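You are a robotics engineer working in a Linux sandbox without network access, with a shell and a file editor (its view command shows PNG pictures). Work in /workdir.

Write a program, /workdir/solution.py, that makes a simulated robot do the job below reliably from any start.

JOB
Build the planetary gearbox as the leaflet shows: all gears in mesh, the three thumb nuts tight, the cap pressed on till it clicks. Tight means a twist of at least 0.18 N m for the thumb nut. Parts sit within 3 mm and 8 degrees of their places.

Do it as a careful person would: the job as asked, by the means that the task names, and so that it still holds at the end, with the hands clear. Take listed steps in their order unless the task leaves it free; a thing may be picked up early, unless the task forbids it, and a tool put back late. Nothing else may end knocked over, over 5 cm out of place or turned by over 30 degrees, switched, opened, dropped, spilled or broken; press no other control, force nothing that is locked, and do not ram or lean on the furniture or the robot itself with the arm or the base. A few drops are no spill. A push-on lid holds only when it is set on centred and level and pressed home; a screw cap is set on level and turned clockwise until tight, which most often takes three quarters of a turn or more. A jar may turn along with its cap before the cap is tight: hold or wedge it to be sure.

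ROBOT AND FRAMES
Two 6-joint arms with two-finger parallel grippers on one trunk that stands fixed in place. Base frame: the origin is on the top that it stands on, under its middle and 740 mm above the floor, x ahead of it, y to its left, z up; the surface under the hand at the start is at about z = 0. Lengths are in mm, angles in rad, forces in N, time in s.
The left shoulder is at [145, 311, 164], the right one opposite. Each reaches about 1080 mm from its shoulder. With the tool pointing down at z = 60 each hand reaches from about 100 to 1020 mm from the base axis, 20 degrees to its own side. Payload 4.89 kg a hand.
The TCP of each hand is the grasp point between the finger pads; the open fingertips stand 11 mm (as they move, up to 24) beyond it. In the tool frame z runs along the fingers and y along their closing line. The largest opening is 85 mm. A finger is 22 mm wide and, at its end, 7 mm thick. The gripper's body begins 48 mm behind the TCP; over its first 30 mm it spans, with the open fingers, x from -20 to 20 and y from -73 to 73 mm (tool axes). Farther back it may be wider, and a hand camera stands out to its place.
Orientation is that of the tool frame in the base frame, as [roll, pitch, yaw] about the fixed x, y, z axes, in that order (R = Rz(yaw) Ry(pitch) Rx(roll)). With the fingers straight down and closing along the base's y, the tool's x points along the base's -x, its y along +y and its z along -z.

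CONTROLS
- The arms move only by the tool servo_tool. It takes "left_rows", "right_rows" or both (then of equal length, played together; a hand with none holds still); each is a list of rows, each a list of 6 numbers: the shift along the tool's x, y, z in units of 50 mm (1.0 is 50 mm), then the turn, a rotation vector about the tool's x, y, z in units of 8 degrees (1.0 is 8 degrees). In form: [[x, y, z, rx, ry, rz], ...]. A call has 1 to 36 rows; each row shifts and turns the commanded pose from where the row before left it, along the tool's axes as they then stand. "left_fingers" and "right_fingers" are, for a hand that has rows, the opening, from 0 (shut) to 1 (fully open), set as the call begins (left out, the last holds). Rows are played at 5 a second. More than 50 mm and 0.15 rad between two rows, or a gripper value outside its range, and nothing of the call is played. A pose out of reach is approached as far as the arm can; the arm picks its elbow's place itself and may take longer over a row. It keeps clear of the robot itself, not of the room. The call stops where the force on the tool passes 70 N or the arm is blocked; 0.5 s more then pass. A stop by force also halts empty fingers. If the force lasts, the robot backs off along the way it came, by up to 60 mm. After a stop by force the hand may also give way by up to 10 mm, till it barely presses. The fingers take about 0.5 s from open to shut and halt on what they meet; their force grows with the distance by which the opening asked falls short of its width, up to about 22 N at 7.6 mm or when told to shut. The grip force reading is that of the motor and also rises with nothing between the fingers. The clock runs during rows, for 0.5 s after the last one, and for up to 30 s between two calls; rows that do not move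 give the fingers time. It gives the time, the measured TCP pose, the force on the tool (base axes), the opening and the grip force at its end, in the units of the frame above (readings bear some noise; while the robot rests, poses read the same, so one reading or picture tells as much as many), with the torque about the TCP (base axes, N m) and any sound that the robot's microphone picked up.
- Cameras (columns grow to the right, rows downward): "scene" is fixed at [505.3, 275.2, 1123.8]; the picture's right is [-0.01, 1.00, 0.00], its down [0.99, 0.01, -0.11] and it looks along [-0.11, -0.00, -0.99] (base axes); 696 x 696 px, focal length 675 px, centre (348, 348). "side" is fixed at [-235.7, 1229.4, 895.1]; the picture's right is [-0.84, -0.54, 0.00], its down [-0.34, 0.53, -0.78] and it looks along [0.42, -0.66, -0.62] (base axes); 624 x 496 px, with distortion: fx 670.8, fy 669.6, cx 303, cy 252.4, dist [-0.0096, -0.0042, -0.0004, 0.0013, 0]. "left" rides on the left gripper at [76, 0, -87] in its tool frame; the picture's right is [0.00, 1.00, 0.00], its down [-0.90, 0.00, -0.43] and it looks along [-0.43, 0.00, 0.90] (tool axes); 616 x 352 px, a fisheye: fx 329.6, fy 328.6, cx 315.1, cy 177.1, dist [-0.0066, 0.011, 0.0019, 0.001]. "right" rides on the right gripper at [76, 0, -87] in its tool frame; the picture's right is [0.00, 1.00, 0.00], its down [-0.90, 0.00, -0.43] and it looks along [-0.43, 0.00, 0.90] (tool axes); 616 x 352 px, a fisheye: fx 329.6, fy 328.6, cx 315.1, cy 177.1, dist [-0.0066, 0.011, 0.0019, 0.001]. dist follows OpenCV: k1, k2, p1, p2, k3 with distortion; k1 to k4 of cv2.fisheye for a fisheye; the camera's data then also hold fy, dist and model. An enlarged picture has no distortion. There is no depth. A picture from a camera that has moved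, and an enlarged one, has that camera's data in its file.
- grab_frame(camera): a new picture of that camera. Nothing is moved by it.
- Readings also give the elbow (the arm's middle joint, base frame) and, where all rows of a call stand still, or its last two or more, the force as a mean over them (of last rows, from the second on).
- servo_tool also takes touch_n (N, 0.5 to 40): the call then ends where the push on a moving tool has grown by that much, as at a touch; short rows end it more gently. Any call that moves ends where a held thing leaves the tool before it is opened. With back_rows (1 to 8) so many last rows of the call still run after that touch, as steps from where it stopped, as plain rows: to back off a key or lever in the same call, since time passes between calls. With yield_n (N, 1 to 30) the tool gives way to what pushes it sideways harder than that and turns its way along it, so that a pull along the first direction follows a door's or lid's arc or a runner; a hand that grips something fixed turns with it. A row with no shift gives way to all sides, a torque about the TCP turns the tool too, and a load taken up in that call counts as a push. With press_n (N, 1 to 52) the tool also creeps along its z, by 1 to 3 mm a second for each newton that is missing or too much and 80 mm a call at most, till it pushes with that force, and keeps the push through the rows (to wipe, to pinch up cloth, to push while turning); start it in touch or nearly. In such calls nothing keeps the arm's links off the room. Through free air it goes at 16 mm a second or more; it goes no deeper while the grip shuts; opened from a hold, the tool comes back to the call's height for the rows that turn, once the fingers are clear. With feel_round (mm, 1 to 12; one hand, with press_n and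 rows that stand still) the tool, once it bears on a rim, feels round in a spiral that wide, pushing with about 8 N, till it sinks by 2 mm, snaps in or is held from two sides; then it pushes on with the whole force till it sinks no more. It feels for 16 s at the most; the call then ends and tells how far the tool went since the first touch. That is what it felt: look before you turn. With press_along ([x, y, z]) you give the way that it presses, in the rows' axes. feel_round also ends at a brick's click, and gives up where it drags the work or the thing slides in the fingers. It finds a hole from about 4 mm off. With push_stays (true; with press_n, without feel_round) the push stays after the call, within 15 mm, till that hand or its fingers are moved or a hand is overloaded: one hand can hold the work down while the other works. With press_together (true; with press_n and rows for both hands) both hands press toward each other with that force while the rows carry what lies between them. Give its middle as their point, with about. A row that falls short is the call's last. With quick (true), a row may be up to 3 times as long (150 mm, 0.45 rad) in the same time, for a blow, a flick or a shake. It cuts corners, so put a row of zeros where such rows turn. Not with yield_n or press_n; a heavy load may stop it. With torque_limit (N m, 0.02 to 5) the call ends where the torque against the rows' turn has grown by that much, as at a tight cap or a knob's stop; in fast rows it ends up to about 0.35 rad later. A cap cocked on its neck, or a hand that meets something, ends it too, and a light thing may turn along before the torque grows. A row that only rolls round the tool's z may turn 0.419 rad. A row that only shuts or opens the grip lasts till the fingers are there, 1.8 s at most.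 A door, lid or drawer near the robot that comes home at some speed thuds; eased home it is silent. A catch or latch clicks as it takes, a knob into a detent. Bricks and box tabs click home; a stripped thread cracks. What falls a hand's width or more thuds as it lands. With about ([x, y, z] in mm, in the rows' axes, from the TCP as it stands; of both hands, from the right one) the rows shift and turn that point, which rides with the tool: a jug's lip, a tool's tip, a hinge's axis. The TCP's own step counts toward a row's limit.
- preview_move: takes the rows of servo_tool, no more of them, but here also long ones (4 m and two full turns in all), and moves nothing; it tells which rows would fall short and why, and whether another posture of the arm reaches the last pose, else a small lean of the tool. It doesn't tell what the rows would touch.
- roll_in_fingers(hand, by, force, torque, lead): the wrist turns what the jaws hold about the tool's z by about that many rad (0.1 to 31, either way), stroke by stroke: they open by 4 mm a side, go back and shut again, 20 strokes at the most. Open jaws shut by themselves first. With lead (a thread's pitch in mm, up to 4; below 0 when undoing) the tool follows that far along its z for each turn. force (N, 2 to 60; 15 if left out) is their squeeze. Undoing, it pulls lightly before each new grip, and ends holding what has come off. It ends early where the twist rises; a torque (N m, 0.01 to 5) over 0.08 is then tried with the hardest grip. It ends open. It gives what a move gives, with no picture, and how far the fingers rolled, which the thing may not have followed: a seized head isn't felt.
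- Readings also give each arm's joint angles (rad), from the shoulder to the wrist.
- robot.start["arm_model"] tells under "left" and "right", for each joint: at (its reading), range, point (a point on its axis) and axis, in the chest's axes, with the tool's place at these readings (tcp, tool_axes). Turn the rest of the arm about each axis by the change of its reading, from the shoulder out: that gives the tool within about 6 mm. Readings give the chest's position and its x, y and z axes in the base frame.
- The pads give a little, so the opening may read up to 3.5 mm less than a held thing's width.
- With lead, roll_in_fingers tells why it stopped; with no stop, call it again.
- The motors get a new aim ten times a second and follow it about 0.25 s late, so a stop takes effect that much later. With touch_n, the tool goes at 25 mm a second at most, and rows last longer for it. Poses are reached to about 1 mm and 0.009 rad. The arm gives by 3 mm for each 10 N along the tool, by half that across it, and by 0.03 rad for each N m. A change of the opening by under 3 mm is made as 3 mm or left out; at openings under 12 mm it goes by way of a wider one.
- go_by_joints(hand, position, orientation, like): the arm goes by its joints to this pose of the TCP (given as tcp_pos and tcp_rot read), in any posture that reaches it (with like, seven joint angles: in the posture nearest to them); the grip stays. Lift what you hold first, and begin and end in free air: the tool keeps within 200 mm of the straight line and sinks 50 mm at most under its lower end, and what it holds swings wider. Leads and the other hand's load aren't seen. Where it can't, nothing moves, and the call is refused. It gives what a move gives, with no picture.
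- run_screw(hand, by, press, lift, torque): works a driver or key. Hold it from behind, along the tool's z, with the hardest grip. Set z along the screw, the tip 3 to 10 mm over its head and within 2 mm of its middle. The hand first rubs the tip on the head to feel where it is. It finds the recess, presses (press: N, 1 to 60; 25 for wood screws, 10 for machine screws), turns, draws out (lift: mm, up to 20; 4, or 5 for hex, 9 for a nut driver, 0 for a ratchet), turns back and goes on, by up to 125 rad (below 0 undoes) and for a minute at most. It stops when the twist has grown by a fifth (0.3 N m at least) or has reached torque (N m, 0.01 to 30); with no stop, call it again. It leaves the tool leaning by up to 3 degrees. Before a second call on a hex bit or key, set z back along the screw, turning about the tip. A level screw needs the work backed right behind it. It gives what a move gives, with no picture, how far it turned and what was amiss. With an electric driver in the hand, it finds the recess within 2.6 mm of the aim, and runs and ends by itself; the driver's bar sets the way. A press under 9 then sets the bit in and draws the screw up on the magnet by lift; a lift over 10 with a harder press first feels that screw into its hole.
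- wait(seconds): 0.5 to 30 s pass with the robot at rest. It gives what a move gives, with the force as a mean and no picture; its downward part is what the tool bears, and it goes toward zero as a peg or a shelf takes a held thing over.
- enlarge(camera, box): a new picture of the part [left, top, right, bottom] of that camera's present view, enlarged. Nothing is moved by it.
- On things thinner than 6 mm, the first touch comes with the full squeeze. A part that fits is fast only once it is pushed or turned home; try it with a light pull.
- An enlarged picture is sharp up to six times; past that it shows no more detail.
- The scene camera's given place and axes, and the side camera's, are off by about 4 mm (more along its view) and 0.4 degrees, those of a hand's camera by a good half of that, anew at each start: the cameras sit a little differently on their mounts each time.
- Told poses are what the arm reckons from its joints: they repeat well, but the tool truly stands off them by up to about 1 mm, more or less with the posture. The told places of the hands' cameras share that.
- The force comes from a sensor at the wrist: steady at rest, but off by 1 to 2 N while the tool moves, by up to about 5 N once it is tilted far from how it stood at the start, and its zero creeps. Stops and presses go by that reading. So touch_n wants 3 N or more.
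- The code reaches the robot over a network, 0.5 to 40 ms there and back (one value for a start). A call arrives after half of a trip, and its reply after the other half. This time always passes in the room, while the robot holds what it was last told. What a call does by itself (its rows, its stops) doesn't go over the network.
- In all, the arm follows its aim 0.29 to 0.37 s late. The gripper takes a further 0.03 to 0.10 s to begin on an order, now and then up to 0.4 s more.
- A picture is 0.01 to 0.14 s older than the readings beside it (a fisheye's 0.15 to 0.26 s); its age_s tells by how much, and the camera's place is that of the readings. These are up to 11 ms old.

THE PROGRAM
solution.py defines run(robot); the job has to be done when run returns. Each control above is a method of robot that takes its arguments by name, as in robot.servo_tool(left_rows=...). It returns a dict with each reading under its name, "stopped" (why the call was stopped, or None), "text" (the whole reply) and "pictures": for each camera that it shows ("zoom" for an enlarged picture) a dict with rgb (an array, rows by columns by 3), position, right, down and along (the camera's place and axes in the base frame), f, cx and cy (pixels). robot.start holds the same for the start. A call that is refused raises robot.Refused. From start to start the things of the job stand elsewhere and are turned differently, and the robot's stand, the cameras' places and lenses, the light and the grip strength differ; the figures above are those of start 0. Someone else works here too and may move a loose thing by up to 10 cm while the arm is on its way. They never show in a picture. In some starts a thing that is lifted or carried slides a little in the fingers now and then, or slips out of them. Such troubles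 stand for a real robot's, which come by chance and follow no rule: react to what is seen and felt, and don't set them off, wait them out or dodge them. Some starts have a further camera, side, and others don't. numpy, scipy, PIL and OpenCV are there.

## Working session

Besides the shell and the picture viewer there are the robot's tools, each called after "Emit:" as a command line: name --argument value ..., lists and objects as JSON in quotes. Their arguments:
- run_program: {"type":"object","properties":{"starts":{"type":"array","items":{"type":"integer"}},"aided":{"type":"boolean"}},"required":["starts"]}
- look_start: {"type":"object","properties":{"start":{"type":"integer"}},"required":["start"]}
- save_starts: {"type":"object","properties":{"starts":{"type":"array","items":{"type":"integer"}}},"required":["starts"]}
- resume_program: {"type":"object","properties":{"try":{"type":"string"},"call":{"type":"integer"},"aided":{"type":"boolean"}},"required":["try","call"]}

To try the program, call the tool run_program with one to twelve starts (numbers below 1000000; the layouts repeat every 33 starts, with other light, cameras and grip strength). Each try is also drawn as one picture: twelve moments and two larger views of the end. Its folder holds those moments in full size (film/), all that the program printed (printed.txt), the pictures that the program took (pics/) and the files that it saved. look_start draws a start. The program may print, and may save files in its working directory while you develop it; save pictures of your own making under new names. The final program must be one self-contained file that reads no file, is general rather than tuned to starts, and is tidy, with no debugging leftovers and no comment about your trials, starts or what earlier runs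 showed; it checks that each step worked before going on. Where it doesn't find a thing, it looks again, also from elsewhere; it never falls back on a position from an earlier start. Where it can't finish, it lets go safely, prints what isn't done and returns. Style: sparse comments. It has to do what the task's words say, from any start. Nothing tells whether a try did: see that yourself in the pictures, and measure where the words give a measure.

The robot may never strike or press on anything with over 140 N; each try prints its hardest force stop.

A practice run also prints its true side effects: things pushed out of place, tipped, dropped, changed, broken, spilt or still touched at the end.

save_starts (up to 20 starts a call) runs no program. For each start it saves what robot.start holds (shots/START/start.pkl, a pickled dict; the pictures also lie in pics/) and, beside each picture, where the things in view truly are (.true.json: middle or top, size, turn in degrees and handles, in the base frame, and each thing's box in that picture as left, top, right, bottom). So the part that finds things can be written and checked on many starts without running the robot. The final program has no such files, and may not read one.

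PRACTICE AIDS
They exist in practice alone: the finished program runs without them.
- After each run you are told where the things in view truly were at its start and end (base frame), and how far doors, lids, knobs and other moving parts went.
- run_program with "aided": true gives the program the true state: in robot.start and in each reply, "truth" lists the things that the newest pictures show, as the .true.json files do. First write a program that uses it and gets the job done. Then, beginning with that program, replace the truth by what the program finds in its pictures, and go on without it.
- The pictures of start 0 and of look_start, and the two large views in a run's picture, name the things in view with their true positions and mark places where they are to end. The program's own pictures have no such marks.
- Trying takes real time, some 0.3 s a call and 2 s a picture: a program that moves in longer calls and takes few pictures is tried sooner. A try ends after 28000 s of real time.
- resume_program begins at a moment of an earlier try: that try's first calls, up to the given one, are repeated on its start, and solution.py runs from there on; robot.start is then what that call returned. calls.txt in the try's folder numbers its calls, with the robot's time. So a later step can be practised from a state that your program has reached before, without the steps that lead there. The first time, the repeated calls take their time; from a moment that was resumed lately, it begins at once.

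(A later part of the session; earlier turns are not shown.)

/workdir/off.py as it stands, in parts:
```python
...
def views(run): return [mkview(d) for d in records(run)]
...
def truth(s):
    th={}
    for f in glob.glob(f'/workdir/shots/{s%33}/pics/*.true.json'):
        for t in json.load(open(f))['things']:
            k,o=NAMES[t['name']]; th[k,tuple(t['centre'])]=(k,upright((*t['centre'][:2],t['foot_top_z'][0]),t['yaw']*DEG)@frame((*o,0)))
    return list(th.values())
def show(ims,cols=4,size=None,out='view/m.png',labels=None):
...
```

```bash
cd /workdir && cat src/f_arm.py src/g_bench.py
```

```text
# ---------------------------------------------------------------- one arm

class Trouble(Exception):
    """A step did not work as planned."""


def eased(count):
    t = np.arange(1, count + 1) / count
    return t - 0.6 * np.sin(2 * np.pi * t) / (2 * np.pi)


def straight(a, b, step=28.0, pace=eased):
    shift, spin = b[:3, 3] - a[:3, 3], rotvec(b[:3, :3] @ a[:3, :3].T)
    count = int(max(np.linalg.norm(shift) / step, np.linalg.norm(spin) / 0.09)) + 1
    return [frame(a[:3, 3] + t * shift, turn(t * spin) @ a[:3, :3]) for t in pace(count)]


def even(count):
    return np.arange(1, count + 1) / count


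def lean_of(T):
    """The shortest turn that takes a downward tool to the slant of T."""
    axis = np.cross(-UP, T[:3, 2])
    return unit(axis) * np.arctan2(np.linalg.norm(axis), -T[2, 2])


class Arm:
    def __init__(self, robot, name):
        self.robot, self.name = robot, name
        self.foot = np.array(robot.start['arm_model'][name]['point'][0]) * [1, 1, 0]
        self.side = np.sign(self.foot[1])
        self.read(robot.start)
        self.goal, self.agreed, self.opening = self.pose, 3, 85.0
        self.lens = robot.start['pictures'][name]
        self.camera_place = apply(inverse(self.pose), self.lens['position'])
        self.camera_axes = View(self.lens).axes @ self.pose[:3, :3]
        self.mount, self.calibrated, self.wood = np.zeros(6), False, None
        self.load, self.hold = None, np.eye(4)

    def read(self, reply):
        def get(key):
            return reply[f'{self.name}_{key}']
        self.pose = frame(get('tcp_pos'), Rotation.from_euler('xyz', get('tcp_rot')).as_matrix())
        self.width, self.force, self.torque = get('width'), np.array(get('force')), np.array(get('ft_torque'))
        self.stopped, self.text = reply['stopped'], reply['text']

    def posture(self, poses=None):
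        return Posture(self.foot, np.reshape(self.pose if poses is None else poses, (-1, 4, 4)))

    def rows(self, path):
        steps = [inverse(a) @ b for a, b in itertools.pairwise([self.goal, *path])]
        return {f'{self.name}_rows': [np.r_[s[:3, 3] / 50, rotvec(s) / (8 * DEG)].tolist() for s in steps]}

    def can_follow(self, path):
        reply = self.robot.preview_move(**self.rows(path[::-1][::len(path) // 36 + 1][::-1]))
        return 'fall short' not in reply['text']

    def play(self, path, opening=None, rest=0, **options):
        """Follows the poses; tells whether it got to the end."""
        path = [*path, *[path[-1]] * rest]
        if opening is not None:
            self.opening = opening
            options[f'{self.name}_fingers'] = opening / 85
        for first in range(0, len(path), 36):
            part = path[first:first + 36]
            self.read(self.robot.servo_tool(**self.rows(part), **options))
            log('  play', self.name, len(part), options, self.pose[:3, 3], 'err', self.pose[:3, 3] - part[-1][:3, 3], 'F', self.force, 'w', self.width, self.stopped or '', extra(self.text))  # dev
            if self.stopped:
                self.goal = self.nearest_on([self.goal, *part])
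                break
            self.goal = part[-1]
        self.follow_reading()
        return not self.stopped

    def nearest_on(self, path):
        poses = [T for a, b in itertools.pairwise(path) for T in straight(a, b, 0.25, even)]
        return min(poses, key=lambda T: np.linalg.norm((T - self.pose) * [40, 40, 40, 1]))

    def follow_reading(self):
        """Rows count from the commanded pose, which is not told: estimate it from the readings."""
        shift, spin = self.pose[:3, 3] - self.goal[:3, 3], rotvec(self.pose[:3, :3] @ self.goal[:3, :3].T)
        if np.linalg.norm(self.force) < 4:
            astray = np.linalg.norm(shift) > 3 or np.linalg.norm(spin) > 1.5 * DEG
            self.agreed = 1 if astray else min(self.agreed + 1, 8)
            self.goal = frame(self.goal[:3, 3] + shift / self.agreed, turn(spin / self.agreed) @ self.goal[:3, :3])
        if self.load:
            self.load.pose = self.pose @ self.hold

    def move(self, target, step=28.0, **options):
        return self.play(straight(self.goal, target, step, even if step < 10 else eased), **options)

    def sweep(self, a, b):
        """A straight move on which the last joint turns evenly, and so never crosses its end."""
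        leans = lean_of(a), lean_of(b)
        yaws = np.array([yaw_of(turn(-lean) @ T[:3, :3]) for lean, T in zip(leans, (a, b))])
        rolls = wrap(yaws - np.pi - self.posture([a, b]).heading)
        count = int(np.linalg.norm(b[:3, 3] - a[:3, 3]) / 30) + 1
        while True:
            t = np.r_[0, eased(count)]
            places = a[:3, 3] + np.outer(t, b[:3, 3] - a[:3, 3])
            slants = [frame(p, turn(leans[0] + k * (leans[1] - leans[0]))) for p, k in zip(places, t)]
            yaws = np.pi + self.posture(slants @ downward()).heading + rolls[0] + t * (rolls[1] - rolls[0])
            path = np.array([T @ downward(yaw=yaw) for T, yaw in zip(slants, yaws)])
            fastest = np.linalg.norm(np.diff(path[:, :3, :3], axis=0), axis=(1, 2)).max() / np.sqrt(2)
            if fastest < 0.145 or count > 150:
                return list(path[1:])
            count = int(count * fastest / 0.14) + 1

    def look(self, point, radius):
        """An enlarged picture of what lies within radius of the point."""
        ray = self.camera_axes @ (apply(inverse(self.pose), point) - self.camera_place)
        off_axis = np.arctan2(np.hypot(*ray[:2]), ray[2])
        half = self.lens['f'] * np.arctan(radius / np.linalg.norm(ray))
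        return self.picture([self.lens['cx'], self.lens['cy']] + self.lens['f'] * off_axis * unit(ray[:2]), half)

    def look_round(self):
        return self.picture([self.lens['cx'], self.lens['cy'] - 110], 270)

    def picture(self, middle, half):
        picture = enlarged(self.robot, self.name, middle, half)
        tool = frame(self.pose[:3, 3], turn(rotvec(View(picture).axes.T @ self.camera_axes)))
        view = View(picture, *self.camera_at(tool, self.mount))
        view.screens.append(functools.partial(boxes_hide, hand_boxes(self.width)[:-1], inverse(tool)))
        self.wood = view.wood_hue() if self.wood is None else self.wood
        view.tool, view.wood = tool, self.wood
        return view

    def camera_at(self, tool, mount):
        return apply(tool, self.camera_place + mount[:3]), self.camera_axes @ turn(mount[3:] * DEG) @ tool[:3, :3].T


def enlarged(robot, camera, middle, half):
    rows, columns = robot.start['pictures'][camera]['rgb'].shape[:2]
    half = np.clip(half, 10, columns / 2 - 1)
    u, v = np.clip(middle, [half + 1, 6], [columns - half - 1, rows - 6])
    tall = min(0.8 * half, v - 1, rows - v - 1)
    box = [float(side) for side in (u - half, v - tall, u + half, v + tall)]
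    return robot.enlarge(camera=camera, box=box)['pictures']['zoom']


def boxes_hide(boxes, to_tool, P, eye):
    P, eye = apply(to_tool, P), apply(to_tool, eye)
    ray = (P - eye)[:, None]
    with np.errstate(divide='ignore', invalid='ignore'):
        a, b = (boxes[:, 0] - 0.8 - eye) / ray, (boxes[:, 1] + 0.8 - eye) / ray
    enter, leave = np.minimum(a, b).max(2), np.maximum(a, b).min(2)
    return ((enter < leave) & (enter > 0) & (enter < 1)).any(1)


# ---------------------------------------------------------------- finding things on the bench

# colour, least and greatest area, and the things that may look so from afar
PATCHES = [('blue', 5000, 32000, ['ring']), ('yellow', 400, 2400, ['planet']), ('orange', 350, 2200, ['sun']),
           ('green', 900, 4500, ['middle carrier']), ('red', 900, 4500, ['output carrier']),
           ('dull', 5000, 22000, ['base', 'lid']), ('red', 100, 900, ['bearing', 'crank']),
           ('grey', 900, 5000, ['lid', 'holder']), ('grey', 300, 1300, ['nut', 'bearing']),
           ('white', 140, 650, ['cap'])]


def outlines(mask, mode=cv2.RETR_EXTERNAL):
    return [c[:, 0] for c in cv2.findContours(mask.astype('u1'), mode, cv2.CHAIN_APPROX_NONE)[0] if len(c) > 7]


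def patches(view):
    """Places on the bench that may show a part, as (point, radius, names)."""
    for colour, least, most, names in PATCHES:
        height = 0.5 * min(SHAPES[names[0]].height, 80)
        for outline in outlines(view.colours[colour]):
            rim = view.on_plane(outline + 0.5 + 0.5 * unit(outline - outline.mean(0)), height)
            (x, y), radius = cv2.minEnclosingCircle(rim[:, :2].astype('f4'))
            point, area = np.array([x, y, height]), cv2.contourArea(rim[:, :2].astype('f4'))
            if not (least < area < most and radius ** 2 < 1.3 * area and view.shows(rim).all()):
                continue
            around = point + polar(radius + 10, np.arange(36) * 10 * DEG)
            if -110 < x < 800 and unit(view.eye - point)[2] > 0.62 and view.share('wood', around) > 0.45:
                yield point, radius, names


def recognise(name, view, point, span):
    """The best pose of an upright part near the point, as (score, pose); the score is 0 where none fits."""
    shape = SHAPES[name]
    period = 2 * np.pi / shape.fold if shape.fold else 0
    yaws = np.linspace(0, period, int(period * np.sqrt(shape.radius) * 2.2) + 1, endpoint=False)
    poses = [upright((*point[:2], 0), yaw) @ frame(-shape.points.mean(0) * [1, 1, 0]) for yaw in yaws]
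    results = []
    for _, T in search(shape, view, poses, span)[:2]:
        _, T = search(shape, view, [T], 4)[0]
        T, score = fit(shape, view, T, (4, 4, 2, 0.3, 0.3, 5 * bool(period)))
        results.append((score * (min(view.share(c, apply(T, spots)) for c, spots in shape.marks) > 0.3), T))
    return max(results, key=lambda result: result[0])


class Thing:
    def __init__(self, name, pose):
        self.name, self.shape, self.pose, self.fitted = name, SHAPES[name], pose, name == 'base'

    @property
    def place(self):
        return self.pose[:3, 3]

    @property
    def middle(self):
        return apply(self.pose, UP * self.shape.height / 2)

    @property
    def size(self):
        return np.hypot(self.shape.radius, self.shape.height / 3)

    @property
    def cloud(self):
        return apply(self.pose, self.shape.cloud)

    def hides(self, P, eye):
        return self.shape.hides(apply(inverse(self.pose), P), apply(inverse(self.pose), eye))

    def covers(self, view, point):
        hull = cv2.convexHull(view.project(self.cloud).astype('f4'))
        return cv2.pointPolygonTest(hull, view.project(point).tolist(), True) > -4 * view.scale(point)


class FixedCamera:
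    def __init__(self, robot, name):
        self.robot, self.name, self.whole = robot, name, View(robot.start['pictures'][name])
        self.wood = self.whole.wood_hue()

    def look(self, point, radius):
        return self.picture(self.whole.project(point), radius * self.whole.scale(point))

    def look_round(self):
        return self.look(np.array([300.0, 0, 0]), 950)

    def picture(self, middle, half):
        view = View(enlarged(self.robot, self.name, middle, half))
        view.wood = self.wood
        return view


class Clutter:
    """The room that stands and racks may fill: whatever no picture has seen through."""
    CELL = 14.0
    CORNER = np.array([-80.0, -1120.0, 0.0])

    def __init__(self):
        self.filled = np.zeros((68, 161, 30), bool)
        self.filled[20:, :, :21] = True
        self.field = None

    def remove(self, free):
        cells = np.argwhere(self.filled)
        self.filled[tuple(cells[free(self.CORNER + self.CELL * cells)].T)] = False
        self.field = None

    def carve(self, view):
        other = cv2.morphologyEx((~view.colours['wood']).astype('u1'), cv2.MORPH_OPEN, np.ones((2, 2)))
        other = cv2.dilate(other, cv2.getStructuringElement(cv2.MORPH_ELLIPSE, (int(view.f / 38) | 1,) * 2))
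        cv2.fillPoly(other, [rim for rim in outlines(other == 0) if cv2.contourArea(rim) < 0.012 * other.size], 1)
        self.remove(lambda P: view.covers(P) & (view.mask_at(other, P) == 0))

    def forget(self, thing):
        self.remove(lambda P: np.hypot(*(P - thing.place).T[:2]) < thing.shape.radius + 14)

    def gap(self, P):
        if self.field is None:
            standing = ndimage.binary_opening(self.filled[..., 0], np.ones((2, 2)))
            solid = self.filled & ndimage.binary_dilation(standing, iterations=3)[..., None]
            self.field = self.CELL * np.where(solid, 1 - ndimage.distance_transform_edt(solid),
                                              ndimage.distance_transform_edt(~solid))
        cells = np.moveaxis((P - self.CORNER) / self.CELL, -1, 0)
        return ndimage.map_coordinates(self.field, cells, order=1, mode='nearest')
```

```bash
cd /workdir && cat src/h_cell.py src/z_dev.py; for s in 1 10 26; do echo == $s; cat runs/011_start$s/log.txt; done
```

```text
# ---------------------------------------------------------------- the work cell

KIT = {'base': 1, 'bearing': 2, 'output carrier': 1, 'middle carrier': 1, 'ring': 2, 'planet': 6, 'sun': 1,
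       'lid': 1, 'nut': 3, 'crank': 1, 'cap': 1}
HIGH = 420
LOOKOUTS = [(690, 170, 300), (320, 140, 270), (430, 400, 270), (560, 520, 270)]
MORE_LOOKOUTS = [(400, 720, 250), (160, 790, 270), (130, 110, 220), (640, 330, 300), (480, 0, 180)]


def squeeze(gap, wanted):
    """0 while there is room to spare, 1 at contact."""
    return np.clip(1 - gap / wanted, 0, None) ** 2


def as_balls(P):
    return np.c_[P, np.zeros(len(P))]


class Cell:
    """Both arms, the cameras and what is known of the bench."""

    def __init__(self, robot):
        self.robot = robot
        self.arms = [Arm(robot, 'left'), Arm(robot, 'right')]
        self.cameras = [FixedCamera(robot, name) for name in ('scene', 'side') if name in robot.start['pictures']]
        self.things, self.strangers, self.clutter = [], [], Clutter()

    def other(self, arm):
        return self.arms[arm is self.arms[0]]

    def named(self, name, fitted=None):
        return [thing for thing in self.things if thing.name == name and fitted in (None, thing.fitted)]

    def missing(self):
        return [name for name, count in KIT.items() if len(self.named(name)) < count]

    def strain(self, arm, poses, opening, wanted=15, spared=None, beside=None):
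        """How near each pose comes to a limit or an obstacle; the other arm counts where it stands if beside."""
        posture, boxes, other = arm.posture(poses), hand_boxes(opening), self.other(arm).posture()
        robot = np.vstack([MAST, other.balls[0], other.hand[0]] if beside else [MAST, other.balls[0, :6]])
        total = squeeze(posture.joint_room, 20) + squeeze(posture.own_gap(boxes), 25)
        total += squeeze(posture.gap(boxes, robot) + 5, 30)
        poses, places = posture.poses, posture.poses[:, :3, 3]
        corners = np.array([corner for box in boxes for corner in itertools.product(*box.T)])
        corners = corners @ poses[:, :3, :3].transpose(0, 2, 1) + places[:, None]
        links = posture.balls[:, 6:]
        total += squeeze(self.clutter.gap(corners).min(1) + 8, 40)
        total += squeeze((self.clutter.gap(links[..., :3]) - links[..., 3]).min(1) + 12, 30)
        gaps = np.full(len(poses), 1e3)
        for thing in self.things:
            if thing is not spared and thing is not arm.load:
                near = np.linalg.norm(places - thing.middle, axis=1) < thing.size + 110
                gaps[near] = np.minimum(gaps[near], box_gap(poses[near], boxes, as_balls(thing.cloud)))
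        built = [thing.cloud[thing.cloud[:, 2] > 95] for thing in self.things if thing.fitted]
        total += 0.5 * squeeze(ball_gap(links[:, :4], as_balls(np.vstack([np.zeros((0, 3)), *built]))), 15)
        return total + squeeze(gaps, wanted)

    def load_strain(self, arm, poses):
        if not arm.load:
            return 0.0
        poses = np.array(poses) @ arm.hold
        box = np.array([[arm.load.shape.cloud.min(0), arm.load.shape.cloud.max(0)]])
        others = np.vstack([thing.cloud for thing in self.things if thing is not arm.load])
        rim = arm.load.shape.cloud[::4] @ poses[:, :3, :3].transpose(0, 2, 1) + poses[:, None, :3, 3]
        return squeeze(box_gap(poses, box, as_balls(others)), 14) + squeeze(self.clutter.gap(rim).min(1) + 8, 40)

    def route(self, arm, target, beside=False):
        """The cheapest way to the target, as (strain on the way, poses)."""
        start = arm.goal

        def strain(poses):
            return self.strain(arm, poses, max(arm.opening, arm.width), beside=beside) + self.load_strain(arm, poses)

        def length(corners):
            return np.linalg.norm(np.diff(np.array(corners)[:, :3, 3], axis=0), axis=1).sum()
        level = max(start[2, 3], target[2, 3])
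        ways = [[start, target]]
        for z in {level, level + 50, max(level, 330), max(level, HIGH)}:
            a, b = at_height(start, z), at_height(target, z)
            direct = arm.sweep(a, b)
            halfway = direct[len(direct) // 2]
            ways.append([start, a, b, target])
            for shift in polar(np.array([[110], [260]]), np.arange(8) * np.pi / 4).reshape(-1, 3):
                via = shifted(halfway, shift)
                swing = np.diff(arm.posture([halfway, via]).heading)[0]
                ways.append([start, a, turned_about(via, via[:3, 3], UP * swing), b, target])
        unavoidable, best = strain([start, target]).max(), (np.inf, np.inf, None)
        for corners in sorted(ways, key=length):
            if length(corners) / 1500 >= best[0]:
                break
            path = [T for a, b in itertools.pairwise(corners) if not np.allclose(a, b) for T in arm.sweep(a, b)]
            extra = max(strain(path or [target]).max() - unavoidable, 0)
            best = min(best, (extra + length(corners) / 1500, extra, path or [target]), key=lambda way: way[0])
        return best[1:]

    def travel(self, arm, target, then=(), opening=None):
        """Goes to the target, with the other arm clear of the way and of the poses that follow."""
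        if opening is not None:
            arm.opening = opening
        extra, path = self.route(arm, target)
        log('travel', arm.name, target[:3, 3], 'yaw', yaw_of(target) / DEG, 'extra', extra, len(path))  # dev
        if extra > 1.5:
            raise Trouble(f'the {arm.name} arm has no clear way')
        self.make_room(arm, [*path[::2], target, *then])
        if not arm.play(path, opening, rest=2) or np.linalg.norm(arm.pose[:3, 3] - target[:3, 3]) > 6:
            raise Trouble(f'the {arm.name} arm did not get there: {arm.stopped}')

    def make_room(self, arm, poses):
        other, work, boxes = self.other(arm), arm.posture(poses), hand_boxes(50)

        def crowding(pose):
            posture = other.posture(pose)
            return squeeze(work.gap(boxes, np.vstack([posture.balls[0, 6:], posture.hand[0]])).min() + 5, 40)
        best = (crowding(other.goal), None)
        if best[0] < 0.1:
            return
        roll = wrap(yaw_of(other.goal) - other.posture().heading[0] - np.pi).clip(-1.6, 1.6)
        parks = []
        for r, bearing in itertools.product((470, 600), other.side * np.radians(np.arange(-30, 150, 12))):
            place = other.foot + polar(r, bearing, 390)
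            park = downward(place, other.posture(downward(place)).heading[0] + np.pi + roll)
            cost = crowding(park) + self.strain(other, park, other.width)[0]
            parks.append((cost + 0.05 * abs(other.side * bearing - 0.3), park))
        for cost, park in sorted(parks, key=lambda choice: choice[0])[:8]:
            if cost < best[0]:
                extra, path = self.route(other, park, beside=True)
                best = min(best, (cost + 2 * extra, path), key=lambda choice: choice[0])
        log('park', other.name, best[0], None if best[1] is None else best[1][-1][:3, 3])  # dev
        if best[1] and not other.play(best[1]):
            raise Trouble(f'the {other.name} arm could not make room: {other.stopped}')

    def scan(self, camera):
        """Takes a wide picture and brings the list of things up to date with it."""
        view = camera.look_round()
        keep('wide ' + camera.name, view)  # dev
        self.clutter.carve(view)
        for thing in [t for t in self.things if not t.fitted and t not in [arm.load for arm in self.arms]]:
            if camera in self.arms and view.covers(thing.cloud).all() and view.share('wood', thing.cloud) > 0.9:
                log('gone', thing.name, thing.place)  # dev
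                self.things.remove(thing)
        for point, radius, names in patches(view):
            tried = sum(flat_gap(point, place) < 20 and names == guess for place, guess in self.strangers)
            if tried < 2 and not any(thing.covers(view, point) for thing in self.things):
                self.examine(camera, point, radius, names)

    def examine(self, camera, point, radius, names):
        size = max(SHAPES[name].radius for name in names)
        view = camera.look(point, max(radius, size) * 1.15 + 14)
        results = [(*recognise(name, view, point, 8 + radius / 2), name) for name in names]
        score, pose, name = max(results, key=lambda result: result[0])
        log('examine', keep('examine', view, point=point, radius=radius, names=names, pose=pose, kind=name), camera.name, point, [(r[2], round(r[0], 2)) for r in results], pose[:3, 3], yaw_of(pose) / DEG)  # dev
        if score < 0.4:
            self.strangers.append((point, names))
        elif all(flat_gap(twin.place, pose[:3, 3]) > twin.shape.radius + 10 for twin in self.named(name)):
            self.things.append(Thing(name, pose))
            self.clutter.forget(self.things[-1])

    def survey(self):
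        for arm in self.arms:
            arm.move(at_height(arm.goal, HIGH))
        for arm in sorted(self.arms, key=lambda arm: -arm.side * arm.pose[1, 3]):
            arm.play(arm.sweep(arm.goal, self.lookout(arm, *LOOKOUTS[-1])))
        for arm in self.arms:
            for spot in LOOKOUTS:
                arm.play(arm.sweep(arm.goal, self.lookout(arm, *spot)), rest=2)
                self.scan(arm)
        self.scan(self.cameras[0])
        self.hunt(lambda: not self.missing())

    @staticmethod
    def lookout(arm, x, y, yaw):
        return downward((x, arm.side * y, HIGH), arm.side * yaw * DEG)

    def hunt(self, found):
        """Looks from one place after another until found() holds."""
        for spot, arm in itertools.product(MORE_LOOKOUTS + LOOKOUTS, self.arms):
            self.strangers.clear()
            for camera in self.cameras:
                if not found():
                    self.scan(camera)
            if found():
                return
            target = self.lookout(arm, *spot)
            if self.strain(arm, target, 85)[0] + self.route(arm, target)[0] < 0.4:
                self.travel(arm, target)
                self.scan(arm)

    def calibrate(self, arm):
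        """Finds how the hand camera sits on its mount by looking at the base from several sides."""
        base = self.named('base')[0]
        keys = np.vstack([polar(50, np.arange(9) * 40 * DEG, 45), polar(60, POSTS, 108)])
        ahead, sights = arm.posture(downward(base.place)).heading[0], []
        for roll, z, lean in [(-140, 160, (0, 0)), (-90, 170, (20, 0)), (-45, 240, (0, 0)), (0, 170, (0, 18)),
                              (45, 170, (-20, 0)), (90, 170, (0, -12)), (140, 160, (0, 0))]:
            pose = downward((*base.place[:2], z), ahead + np.pi - arm.side * roll * DEG)
            pose = turned_about(pose, base.middle + 30 * UP, pose[:3, :2] @ np.radians(lean))
            pose = min((pose, shifted(pose, 70 * UP)), key=lambda T: self.strain(arm, T, 85)[0].round(1))
            if self.strain(arm, pose, 85)[0] > 0.4:
                continue
            self.travel(arm, pose, opening=85)
            view = arm.look(base.middle + 10 * UP, 88)
            _, T = search(base.shape, view, [base.pose @ upright(yaw=k * 2 * DEG) for k in range(-2, 3)], 20)[0]
            T, score = fit(base.shape, view, T, (4, 4, 4, 0.6, 0.6, 2), reaches=(2.5, 1.6, 1, 0.6, 0.4, 0.3))
            log('calib', keep('calib', view, pose=T, kind='base'), score, T[:3, 3], rotvec(T) / DEG)  # dev
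            if score > 0.3:
                sights.append((view, view.project(apply(T, keys))))
        if len(sights) < 3:
            self.things.remove(base)
            raise Trouble('the base is not where it was seen')

        def errors(x):
            for view, _ in sights:
                view.eye, view.axes = arm.camera_at(view.tool, x[:6])
            points = apply(upright(x[6:9], x[9]), keys)
            misses = [(view.project(points) - uv).ravel() / view.scale(base.middle) for view, uv in sights]
            return np.r_[np.concatenate(misses) / 0.3, x[:3] / 3, x[3:6] / 0.3, x[8] / 0.4]
        solved = least_squares(errors, np.r_[arm.mount, base.place, yaw_of(base.pose)], loss='soft_l1')
        arm.mount, arm.calibrated, base.pose = solved.x[:6], True, upright(solved.x[6:9], solved.x[9])
        log('mount', arm.name, solved.x, solved.x[9] / DEG, 'rms', 0.3 * solved.fun[:-7].reshape(len(sights), -1).std(1))  # dev


import sys, time, pickle, os
np.set_printoptions(precision=2, suppress=True, linewidth=220)
_LOG = []
def log(*a):
    if not _LOG: _LOG.extend([sys.stdout if os.environ.get('OFFLINE') else open('log.txt', 'w'), time.time()])
    print('%5.0f' % (time.time() - _LOG[1]), *[round(float(x), 2) if isinstance(x, (float, np.floating)) else x for x in a], file=_LOG[0], flush=True)
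def extra(text):
    return ' | '.join(l for l in text.split('\n') if not l.startswith(('left_', 'right_', 'chest', 'head pan', 'left joints', 'right joints', 'clock')))[:420]
_KEEP = [0]
def keep(name, view, **k):
    if os.environ.get('OFFLINE'): return
    _KEEP[0] += 1
    with open('views.pkl', 'ab') as f:
        pickle.dump(dict(k, n=_KEEP[0], name=name, jpg=cv2.imencode('.png', view.rgb)[1].tobytes(), eye=view.eye, axes=view.axes, f=view.f, middle=view.middle, tool=view.tool, wood=view.wood), f)
    return _KEEP[0]
== 1
    0   play left 6 {} [536.2 375.4 419.8] err [-0.1  0.  -0.2] F [ 0.5 -0.2 -0.2] w 85.1  
    2   play right 6 {} [ 636.7 -240.9  419.9] err [-0.1  0.2 -0.1] F [ 0.   0.1 -0.7] w 85.1  
    7   play left 18 {} [559.9 520.2 420.2] err [-0.1  0.2  0.2] F [0.3 0.3 0.2] w 85.1  
   13   play right 18 {} [ 559.9 -520.4  420.6] err [-0.1 -0.4  0.6] F [-0.1  0.9 -0.3] w 85.1  
   17   play left 15 {} [690.1 170.  420.1] err [0.1 0.  0.1] F [0.1 0.3 0.1] w 85.1  
   22 examine 2 left [443.47  81.59   9.  ] [('planet', 0.75)] [444.15  81.19   1.97] 24.65
   25 examine 3 left [306.97 -99.37   9.  ] [('planet', 0.72)] [ 305.09 -101.37    1.18] 16.92
   27 examine 4 left [ 368.3  -137.88    9.  ] [('planet', 0.75)] [ 368.02 -139.87    1.16] -0.47
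   29 examine 5 left [ 470.54 -141.03    9.  ] [('planet', 0.76)] [ 470.6  -142.14    2.17] 2.18
   30 examine 6 left [ 440.7  -261.39    9.  ] [('planet', 0.0)] [ 475.6  -260.71    0.  ] 0.0
   33 examine 7 left [445.17 330.97  40.  ] [('base', 0.15), ('lid', 0.83)] [428.21 344.08   2.06] 113.25
   38 examine 8 left [296.32  87.25  40.  ] [('base', 0.77), ('lid', 0.31)] [319.31  88.98   2.24] 31.0
   41 examine 9 left [517.53 170.79   4.  ] [('bearing', 0.88), ('crank', 0.0)] [519.47 169.97   0.12] 0.0
   44 examine 10 left [ 593.33 -171.35    4.  ] [('bearing', 0.0), ('crank', 0.0)] [ 621.43 -172.34    0.  ] 0.0
   47 examine 11 left [368.65 -51.48   7.5 ] [('lid', 0.17), ('holder', 0.87)] [378.89 -50.61   7.78] -0.0
   49 examine 12 left [308.07 -27.68   8.5 ] [('nut', 0.89), ('bearing', 0.0)] [310.12 -26.66   1.75] 6.83
   51 examine 13 left [514.77  66.2    8.5 ] [('nut', 0.95), ('bearing', 0.0)] [516.41  66.69   1.02] 34.54
   53 examine 14 left [ 595.45 -135.73    8.5 ] [('nut', 0.0), ('bearing', 0.0)] [ 628.41 -137.55   -0.  ] 0.0
< truncated lines 258-372 >
...5.67  -1.73] -0.0
   51   play left 15 {} [320.5 140.6 419.9] err [ 0.5  0.6 -0.1] F [0.6 0.5 0. ] w 85.0  
   56 examine 14 left [122.11 642.98  11.8 ] [('ring', 0.8)] [127.24 636.96   0.14] 29.19
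   59 examine 15 left [277.08 490.88  11.8 ] [('ring', 0.78)] [283.04 487.36   0.32] 30.22
   61 examine 16 left [ 65.34 -66.98   9.  ] [('planet', 0.0)] [ 91.22 -83.51   0.  ] 0.0
   63 examine 17 left [ 206.72 -152.59    9.  ] [('planet', 0.0)] [ 230.03 -167.58    0.  ] 0.0
   65 examine 18 left [401.96 693.01   4.  ] [('bearing', 0.81), ('crank', 0.0)] [402.6  686.23   1.17] -0.0
   68 examine 19 left [437.03 368.     8.5 ] [('nut', 0.92), ('bearing', 0.0)] [436.75 366.13   0.46] 8.21
   70 examine 20 left [518.05 300.01   8.5 ] [('nut', 0.93), ('bearing', 0.0)] [517.84 297.86   1.14] 28.9
   72 examine 21 left [600.91 195.2    8.5 ] [('nut', 0.21), ('bearing', 0.0)] [596.2  196.85  -0.95] 39.15
   76   play left 12 {} [429.9 400.7 420.3] err [-0.1  0.7  0.3] F [-0.2 -0.3  0.3] w 85.0  
   83 examine 23 left [303.77 293.83  40.  ] [('base', 0.86), ('lid', 0.39)] [313.48 299.49   1.42] 28.77
   86 examine 24 left [177.18 446.39   4.  ] [('bearing', 0.83), ('crank', 0.0)] [178.55 445.3   -1.73] 0.0
   88 examine 25 left [509.82 213.31   8.5 ] [('nut', 0.0), ('bearing', 0.0)] [527.39 198.02   0.  ] 0.0
   91   play left 8 {} [560.3 520.2 420.4] err [0.3 0.2 0.4] F [ 0.1  0.4 -0.3] w 85.0  
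   94 examine 27 left [508.83 212.19   8.5 ] [('nut', 0.0), ('bearing', 0.0)] [529.04 198.58   0.  ] 0.0
   99   play right 15 {} [ 690.  -170.2  419.8] err [ 0.  -0.2 -0.2] F [ 0.2 -0.6  0.4] w 85.0  
  104 examine 29 right [ 216.5  -152.09    9.  ] [('planet', 0.73)] [ 209.17 -153.24   -2.58] 19.91
  109   play right 15 {} [ 320.8 -140.   419.6] err [ 0.8  0.  -0.4] F [0.6 0.2 0.1] w 85.0  
  114 examine 31 right [ 68.75 -65.94   9.  ] [('planet', 0.77)] [ 66.34 -66.03  -1.14] 3.5
  118   play right 12 {} [ 429.8 -400.6  419.8] err [-0.2 -0.6 -0.2] F [0.1 0.2 0.1] w 85.0  
  124 examine 33 right [ 221.92 -277.27    9.  ] [('planet', 0.04)] [ 225.58 -297.99    0.91] 12.3
  128   play right 8 {} [ 560.1 -520.3  420.2] err [ 0.1 -0.3  0.2] F [-0.2 -0.1  0.1] w 85.0  
  132 examine 35 right [ 216.1  -798.22   23.35] [('output carrier', 0.22)] [ 230.82 -789.97   -0.83] 23.96
  135 examine 36 right [ 215.22 -748.47   23.35] [('output carrier', 0.19)] [ 235.23 -736.27    1.67] 74.94
  137 examine 37 right [ 215.06 -695.79   23.35] [('output carrier', 0.21)] [ 232.09 -678.67    2.57] 70.22
  140 examine 38 right [ 216.3  -646.18   23.35] [('output carrier', 0.19)] [ 231.77 -677.38    1.  ] 65.25
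  144 examine 39 right [ 267.7  -343.36   40.  ] [('base', 0.18), ('lid', 0.21)] [ 229.85 -367.57    1.09] 82.9
  147 examine 40 right [ 242.58 -604.38    6.  ] [('cap', 0.49)] [ 247.1  -605.2    -1.82] 0.0
  150 examine 41 right [ 243.13 -437.88    6.  ] [('cap', 0.44)] [ 243.56 -439.07   -3.  ] -0.0
  155 travel left [400. 720. 420.] yaw -110.0 extra 0.0 9
  159   play left 11 {} [400.4 720.3 419.9] err [ 0.4  0.3 -0.1] F [ 0.3 -0.1  0. ] w 85.0  
  164 examine 47 scene [180.95 333.38   4.  ] [('bearing', 0.15), ('crank', 0.12)] [199.84 323.6    0.11] -0.0
  166 examine 48 scene [601.59 187.48   8.5 ] [('nut', 0.25), ('bearing', 0.0)] [598.09 190.79  -0.37] -0.29
  172 examine 51 scene [179.45 330.89   4.  ] [('bearing', 0.0), ('crank', 0.12)] [222.19 330.86  -1.66] -171.52
  174 examine 52 scene [601.59 187.48   8.5 ] [('nut', 0.24), ('bearing', 0.0)] [598.49 190.75   0.03] 38.66
  177 examine 54 side [ 360.39 -303.06   20.  ] [('middle carrier', 0.13)] [ 375.92 -275.02   -0.07] 61.22
  177 travel left [160. 790. 420.] yaw -90.0 extra 0.0 9
  181   play left 11 {} [159.6 790.1 419.8] err [-0.4  0.1 -0.2] F [0.4 0.4 0.5] w 85.0  
  186 examine 57 scene [601.59 187.47   8.5 ] [('nut', 0.25), ('bearing', 0.0)] [598.5  190.8   -0.83] 38.91
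  189 examine 59 side [ 363.2  -301.06   20.  ] [('middle carrier', 0.14)] [ 376.33 -274.65   -0.03] 61.27
  195 examine 62 side [ 363.2  -301.06   20.  ] [('middle carrier', 0.12)] [ 376.41 -273.74    0.12] 61.8
  195 travel left [130. 110. 420.] yaw -140.0 extra 0.0 435
  203   play left 36 {} [152.5 767.7 420.1] err [0.82 0.32 0.1 ] F [ 0.   0.8 -0.2] w 85.0  
  212   play left 36 {} [136.8 725.1 420.2] err [ 0.54 -0.03  0.2 ] F [ 0.7  0.4 -0.2] w 85.0  
  219   play left 36 {} [112.3 659.2 419.9] err [ 0.34  0.6  -0.1 ] F [ 0.5  0.6 -0.1] w 85.0  
  227   play left 36 {} [ 84.5 581.5 419.6] err [ 0.88  0.51 -0.4 ] F [0.2 0.4 0.5] w 85.0  
  231   play left 36 {} [ 73.1 553.  420.2] err [13.98 39.1   0.2 ] F [0.  0.5 0.7] w 85.0  left hand out of reach, approached as far as the arm can: row 16 (row 16: joint 1 at its end (1 is at the shoulder); short by 4.0 mm and 0.017 rad)
  233   play left 36 {} [ 72.2 551.5 419.9] err [28.76 80.54 -0.1 ] F [0.8 0.8 0. ] w 85.0  left hand out of reach, approached as far as the arm can: row 3 (row 3: joint 1 at its end (1 is at the shoulder); short by 3.0 mm and 0.017 rad)
  240   play left 36 {} [ 55.9 548.6 420. ] err [ 21.04 101.12   0.  ] F [0.8 0.5 0.5] w 85.0  
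  244   play left 36 {} [ 53.4 546.1 420.1] err [  8.4  134.58   0.1 ] F [-0.1  0.8  0. ] w 85.0  left hand out of reach, approached as far as the arm can: row 11 (row 11: joint 1 at its end (1 is at the shoulder); short by 3.0 mm and 0.017 rad)
  249   play left 36 {} [  3.4 553.6 420.5] err [-63.26 218.9    0.5 ] F [ 0.8  0.2 -0.6] w 85.0  left hand out of reach, approached as far as the arm can: row 26 (row 26: joint 1 at its end (1 is at the shoulder); short by 4.0 mm and 0.017 rad)
  256   play left 36 {} [-100.2  583.2  420.3] err [-196.09  352.19    0.3 ] F [ 0.9 -0.3  0. ] w 85.0  
  263   play left 36 {} [-180.8  606.2  420.2] err [-299.37  455.64    0.2 ] F [ 0.8 -0.4 -0.2] w 85.0  
  270   play left 36 {} [-218.2  617.2  419.5] err [-347.57  504.98   -0.5 ] F [0.7 0.2 0. ] w 85.0  
  272   play left 5 {} [-220.3  617.3  419.3] err [-350.3  507.3   -0.7] F [0.8 0.  0.4] w 85.0  
== 26
    0   play left 4 {} [559.2  39.5 420.1] err [-0.3 -0.3  0.1] F [ 0.  -0.3 -0.1] w 85.2  
    2   play right 5 {} [ 340.4 -748.2  420.2] err [-0.1  0.3  0.2] F [ 0.  -0.3 -0.7] w 85.2  
    7   play right 18 {} [ 559.8 -520.   420.2] err [-0.2  0.   0.2] F [-0.3 -0.5 -0.1] w 85.2  
   13   play left 19 {} [559.3 520.2 420.3] err [-0.7  0.2  0.3] F [-0.1 -0.5  0.5] w 85.2  
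   17   play left 15 {} [689.8 170.  419.9] err [-0.2  0.  -0.1] F [ 0.5  0.3 -0.2] w 85.2  
   24 examine 2 left [267.67  78.71  11.8 ] [('ring', 0.81)] [271.26  78.47   2.57] 35.43
   26 examine 3 left [469.73 -58.01  20.  ] [('middle carrier', 0.81)] [477.07 -53.44   3.49] 68.07
   29 examine 4 left [464.69 109.07  40.  ] [('base', 0.16), ('lid', 0.85)] [441.23 108.19   3.09] 92.21
   33 examine 5 left [408.47 310.79   4.  ] [('bearing', 0.87), ('crank', 0.0)] [412.61 308.78   1.25] 0.0
   36 examine 6 left [627.46 203.25   4.  ] [('bearing', 0.91), ('crank', 0.0)] [628.02 203.22  -3.76] 0.0
   41   play left 15 {} [320.4 140.3 420.5] err [0.4 0.3 0.5] F [0. 0. 0.] w 85.2  
   46 examine 8 left [207.92 265.73  11.8 ] [('ring', 0.8)] [210.27 262.3    0.97] 30.52
   49 examine 9 left [ 300.93 -117.5    40.  ] [('base', 0.0), ('lid', 0.0)] [ 282.23 -110.45    4.76] 1.96
   52 examine 10 left [ 169.93 -158.3     6.  ] [('cap', 0.0)] [ 189.77 -170.67    0.  ] 0.0
   56   play left 12 {} [429.7 399.7 420.6] err [-0.3 -0.3  0.6] F [-0.2 -1.1  0.3] w 85.2  
   61   play left 8 {} [559.9 520.2 420. ] err [-0.1  0.2  0. ] F [ 0.1 -0.5  0.1] w 85.2  
   66 examine 13 left [ 89.55 823.5   28.  ] [('sun', 0.1)] [ 79.99 843.01  -0.24] 36.61
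   68 examine 14 left [ 61.94 785.56  28.  ] [('sun', 0.12)] [ 52.35 788.24   0.67] 54.21
   71 examine 15 left [ 67.73 818.3    4.  ] [('bearing', 0.0), ('crank', 0.0)] [ 67.46 814.1   -0.68] 0.0
   74 examine 16 left [ 663.53 1021.53    8.5 ] [('nut', 0.09), ('bearing', 0.0)] [ 662.51 1012.91    0.1 ] 23.38
   79   play right 15 {} [ 689.3 -170.6  420.2] err [-0.7 -0.6  0.2] F [-0.7 -0.8  0. ] w 85.2  
   84 examine 18 right [ 363.5  -453.88    9.  ] [('planet', 0.73)] [ 361.89 -454.88    1.84] 0.27
   86 examine 19 right [ 552.28 -472.95    9.  ] [('planet', 0.72)] [ 551.51 -473.71    2.65] -0.7
   88 examine 20 right [ 506.9  -262.76   28.  ] [('sun', 0.64)] [ 501.81 -267.34    0.21] 23.25
   90 examine 21 right [ 396.83 -221.21   23.35] [('output carrier', 0.84)] [ 407.   -219.38    4.63] 6.92
   93 examine 22 right [ 290.54 -107.     40.  ] [('base', 0.75), ('lid', 0.3)] [ 315.55 -102.45    4.23] 30.13
   98   play right 15 {} [ 319.5 -139.9  420. ] err [-0.5  0.1  0. ] F [ 0.2 -0.3 -0.2] w 85.2  
  103 examine 24 right [ 208.56 -512.74    9.  ] [('planet', 0.71)] [ 206.11 -514.41    2.08] 23.81
  105 examine 25 right [ 228.31 -430.14    9.  ] [('planet', 0.72)] [ 228.8  -432.18    2.75] 4.88
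  107 examine 26 right [ 333.59 -363.08    9.  ] [('planet', 0.71)] [ 333.34 -363.05    2.9 ] 6.61
  109 examine 27 right [  96.55 -298.48    9.  ] [('planet', 0.75)] [  95.44 -296.98    2.9 ] 12.71
  111 examine 28 right [ 115.58 -554.75    4.  ] [('bearing', 0.3), ('crank', 0.69)] [  85.07 -549.29   -1.68] 11.17
  115 examine 29 right [ 377.98 -251.29    7.5 ] [('lid', 0.14), ('holder', 0.85)] [ 377.2  -250.16    7.63] -0.0
  117 examine 30 right [ 177.31 -158.58    6.  ] [('cap', 0.91)] [ 178.32 -157.25    2.71] -0.0
  121   play right 12 {} [ 430.2 -400.5  419.9] err [ 0.2 -0.5 -0.1] F [-0.6  0.  -0.1] w 85.2  
  127 examine 32 right [ 175.74 -328.51    8.5 ] [('nut', 0.92), ('bearing', 0.0)] [ 177.97 -328.33    2.43] 17.94
  129 examine 33 right [ 588.15 -219.15    8.5 ] [('nut', 0.0), ('bearing', 0.0)] [ 584.35 -228.48   -0.03] 35.07
  132   play right 8 {} [ 560.2 -519.9  420.2] err [0.2 0.1 0.2] F [-0.2 -0.1  0. ] w 85.2  
  135 examine 35 right [ 471.11 -352.42    8.5 ] [('nut', 0.92), ('bearing', 0.0)] [ 471.66 -353.58    0.43] 25.72
  138 examine 36 right [ 372.31 -637.69    6.  ] [('cap', 0.4)] [ 373.19 -631.95   -1.43] 0.0
  144 examine 38 scene [ 38.55 795.09   4.  ] [('bearing', 0.0), ('crank', 0.0)] [ 26.9  794.45  -0.96] 0.0
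  149 examine 40 scene [ 39.68 795.28   4.  ] [('bearing', 0.0), ('crank', 0.0)] [ 26.33 792.99   0.44] 0.0
  151 examine 41 scene [647.53 205.92   4.  ] [('bearing', 0.84), ('crank', 0.0)] [648.03 205.01   0.62] -0.0
  155 examine 43 side [ 359.74 -693.33   20.  ] [('middle carrier', 0.09)] [ 367.19 -673.8    -0.19] 50.07
  160 examine 45 scene [ 38.59 795.13   4.  ] [('bearing', 0.0), ('crank', 0.0)] [ 27.15 797.35  -1.58] -0.0
  162 examine 46 scene [647.59 205.9    4.  ] [('bearing', 0.85), ('crank', 0.0)] [648.64 205.18  -0.04] -0.0
  166 examine 48 side [ 360.03 -694.51   20.  ] [('middle carrier', 0.1)] [ 367.9  -673.2    -0.77] 53.22
  166 travel right [ 400. -720.  420.] yaw 110.0 extra 0.0 9
  169   play right 11 {} [ 399.9 -720.1  420. ] err [-0.1 -0.1  0. ] F [ 0.4 -0.3 -0.2] w 85.2  
  174 examine 50 right [ 299.04 -463.5     8.5 ] [('nut', 0.0), ('bearing', 0.0)] [ 276.74 -456.99   -0.  ] 0.0
  178 examine 52 scene [ 39.68 795.22   4.  ] [('bearing', 0.0), ('crank', 0.0)] [ 26.36 793.23   0.18] 0.0
  180 examine 53 scene [647.53 205.82   4.  ] [('bearing', 0.85), ('crank', 0.0)] [648.36 205.07   0.22] -0.0
  183 examine 55 side [ 358.83 -696.35   20.  ] [('middle carrier', 0.1)] [ 369.87 -671.6    -0.49] 50.02
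  189 examine 57 scene [ 38.56 795.09   4.  ] [('bearing', 0.0), ('crank', 0.0)] [ 27.34 798.41  -2.69] -0.0
  191 examine 58 scene [646.62 208.54   4.  ] [('bearing', 0.85), ('crank', 0.0)] [648.32 205.05   0.34] -0.0
  194 examine 60 side [ 358.82 -696.35   20.  ] [('middle carrier', 0.11)] [ 366.3  -673.43    0.53] 49.88
  194 travel right [ 160. -790.  420.] yaw 90.0 extra 0.0 9
  198   play right 11 {} [ 160.3 -790.1  419.9] err [ 0.3 -0.1 -0.1] F [ 0.2 -0.2  0.1] w 85.2  
  202 examine 62 right [ -88.18 -661.24    8.5 ] [('nut', 0.09), ('bearing', 0.0)] [ -84.11 -668.5     0.26] -3.06
  204 examine 63 right [ 300.78 -463.61    8.5 ] [('nut', 0.0), ('bearing', 0.0)] [ 279.02 -450.41    0.  ] 0.0
  206 examine 64 right [  255.1  -1308.12     6.  ] [('cap', 0.23)] [  256.11 -1309.04    -1.06] 0.0
  209 examine 66 scene [ 38.56 795.09   4.  ] [('bearing', 0.0), ('crank', 0.0)] [ 27.76 798.17  -3.  ] -0.0
  212 examine 67 scene [647.05 206.13   4.  ] [('bearing', 0.84), ('crank', 0.0)] [648.02 204.98   0.66] -0.0
  215 examine 69 side [ 358.82 -696.35   20.  ] [('middle carrier', 0.12)] [ 369.72 -671.67   -0.67] 50.0
  215 travel left [130. 110. 420.] yaw -140.0 extra 0.0 20
  220   play left 22 {} [129.7 109.9 420.4] err [-0.3 -0.1  0.4] F [ 0.9 -0.7 -0.2] w 85.2  
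  224 examine 71 left [-106.91  226.22    7.5 ] [('lid', 0.08), ('holder', 0.22)] [-101.93  204.7    -1.87] 0.0
  228 examine 73 scene [ 38.11 794.75   4.  ] [('bearing', 0.0), ('crank', 0.0)] [ 26.95 796.83  -0.82] -0.0
  230 examine 74 scene [646.2  209.12   4.  ] [('bearing', 0.69), ('crank', 0.0)] [648.31 205.07   0.32] -0.0
  232 examine 75 scene [616.31 177.03   6.  ] [('cap', 0.3)] [615.13 184.25  -0.59] -0.0
  234 examine 77 side [ 358.82 -696.35   20.  ] [('middle carrier', 0.14)] [ 369.8  -672.64   -0.71] 49.37
  235 travel right [ 130. -110.  420.] yaw 140.0 extra 0.0 386
  242   play right 36 {} [ 151.7 -767.3  419.9] err [ 0.02 -0.16 -0.1 ] F [-0.1 -0.7 -0.1] w 85.2  
  249   play right 36 {} [ 136.2 -724.8  420.2] err [ 0.18 -0.54  0.2 ] F [ 0.1 -0.7  0.2] w 85.2  
  257   play right 36 {} [ 111.8 -657.4  419.8] err [ 0.43 -0.6  -0.2 ] F [-0.5 -0.5 -0.3] w 85.2  
  263   play right 36 {} [  83.3 -578.5  419.4] err [ 0.5   0.07 -0.6 ] F [ 0.  -0.8 -0.4] w 85.2  
  267   play right 36 {} [  73.5 -553.3  420. ] err [ 15.14 -41.61   0.  ] F [-0.4 -0.4  0.1] w 85.2  right hand out of reach, approached as far as the arm can: row 14 (row 14: joint 1 at its end (1 is at the shoulder); short by 3.0 mm and 0.017 rad)
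  268   play right 36 {} [  72.4 -551.8  419.9] err [ 29.45 -82.3   -0.1 ] F [ 0.  -0.6 -0.2] w 85.2  right hand out of reach, approached as far as the arm can: row 3 (row 3: joint 1 at its end (1 is at the shoulder); short by 3.0 mm and 0.017 rad)
  270   play right 36 {} [  67.8 -551.2  419.9] err [  32.33 -105.71   -0.1 ] F [-0.2 -0.5 -0.2] w 85.2  right hand out of reach, approached as far as the arm can: row 8 (row 8: joint 1 at its end (1 is at the shoulder); short by 3.0 mm and 0.017 rad)
  272   play right 36 {} [  65.3 -550.2  419.8] err [  12.75 -165.34   -0.2 ] F [ 0.1 -0.4  0. ] w 85.2  right hand out of reach, approached as far as the arm can: row 5 (row 5: joint 1 at its end (1 is at the shoulder); short by 3.0 mm and 0.017 rad)
  279   play right 36 {} [  45.5 -683.1  417.4] err [ -43.63 -428.07   -2.6 ] F [ 0.2 -0.4  0. ] w 85.2  
  287   play right 36 {} [  28.5 -797.2  415.1] err [ -91.79 -652.73   -4.9 ] F [ 0.2 -0.1  0.3] w 85.2  
  294   play right 28 {} [  22.3 -831.9  414.5] err [-107.7 -721.9   -5.5] F [-0.4  0.3  0.1] w 85.2  
```

```bash
cd /workdir && grep -E "calib|mount|THING|missing|gone" runs/011_start1/log.txt | cut -c1-200; cat > t.py <<'E'
from off import *
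ims=[];lab=[]
for run,ns in (('011_start10',(21,25,48,40,41,39)),('011_start26',(6,41,33,36,50,75))):
    for v in views(run):
        if v.d['n'] in ns: ims.append(v.rgb); lab.append(f"{run[4:]} {v.d['n']} {v.d['kind']}")
show(ims,4,300,labels=lab)
print([(k,T[:3,3].round()) for k,T in truth(26) if k=='bearing'])
E
python3 t.py
```

```text
  156 THING planet [444.15  81.19   1.97] 24.65
  156 THING planet [ 305.09 -101.37    1.18] 16.92
  156 THING planet [ 368.02 -139.87    1.16] -0.47
  156 THING planet [ 470.6  -142.14    2.17] 2.18
  156 THING lid [428.21 344.08   2.06] 113.25
  156 THING base [319.31  88.98   2.24] 31.0
  156 THING bearing [519.47 169.97   0.12] 0.0
  156 THING holder [378.89 -50.61   7.78] -0.0
  156 THING nut [310.12 -26.66   1.75] 6.83
  156 THING nut [516.41  66.69   1.02] 34.54
  156 THING ring [253.32 445.07   0.3 ] 92.7
  156 THING ring [246.9  261.57   1.01] 26.9
  156 THING output carrier [120.44 172.18   2.39] 76.15
  156 THING bearing [560.41 376.97  -2.17] 0.0
  156 THING planet [ 436.78 -260.06   -0.02] 20.31
  156 THING sun [ 155.63 -150.13    2.38] 43.92
  156 THING middle carrier [172.42 -58.86   1.82] 90.11
  156 THING cap [ 295.05 -186.83   -1.23] -0.0
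  156 THING planet [ 276.64 -264.92   -0.63] 16.07
  156 THING nut [ 355.11 -215.91   -1.05] 15.56
  156 THING crank [ 582.89 -129.02   -0.23] -73.27
  156 missing []
  165 calib 47 0.86 [318.15  89.82   0.21] [ 0.09  0.28 31.04]
  170 calib 48 0.85 [319.03  89.     0.7 ] [-0.16  0.37 31.07]
  176 calib 49 0.85 [319.69  88.5    0.06] [-0.36  0.18 31.15]
  181 calib 50 0.86 [320.68  89.57   0.23] [-0.36  0.05 31.25]
  188 calib 51 0.85 [320.47  90.84  -0.13] [-0.17 -0.11 31.17]
  193 calib 52 0.83 [320.09  91.39   0.36] [-0.02 -0.15 31.07]
  199 calib 53 0.86 [319.01  91.13   0.18] [ 0.12 -0.01 31.07]
  199 mount right [  1.02  -0.03   0.31   0.27   0.17   0.07 319.54  90.28   0.23   0.54] 31.17 rms [0.1  0.08 0.1  0.07 0.07 0.08 0.18]
  214 calib 54 0.87 [320.5   89.23   1.79] [-0.06  0.23 31.15]
  219 calib 55 0.85 [318.83  89.73   1.73] [ 0.15  0.14 31.04]
  224 calib 56 0.87 [317.97  90.16   1.9 ] [ 0.12  0.04 31.08]
  229 calib 57 0.87 [318.54  91.34   2.48] [ 0.11 -0.09 31.07]
  234 calib 58 0.86 [318.57  92.4    1.36] [-0.06 -0.11 31.05]
  240 calib 59 0.86 [320.27  92.36   1.18] [-0.13 -0.06 31.13]
  244 calib 60 0.88 [321.25  91.45   1.65] [-0.17  0.1  31.07]
  244 mount left [ -1.54   0.8    1.31  -0.11   0.04   0.08 319.71  90.89   0.47   0.54] 31.16 rms [0.08 0.11 0.03 0.09 0.08 0.11 0.06]
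[('bearing', array([415., 311.,   0.])), ('bearing', array([631., 206.,   0.]))]
```

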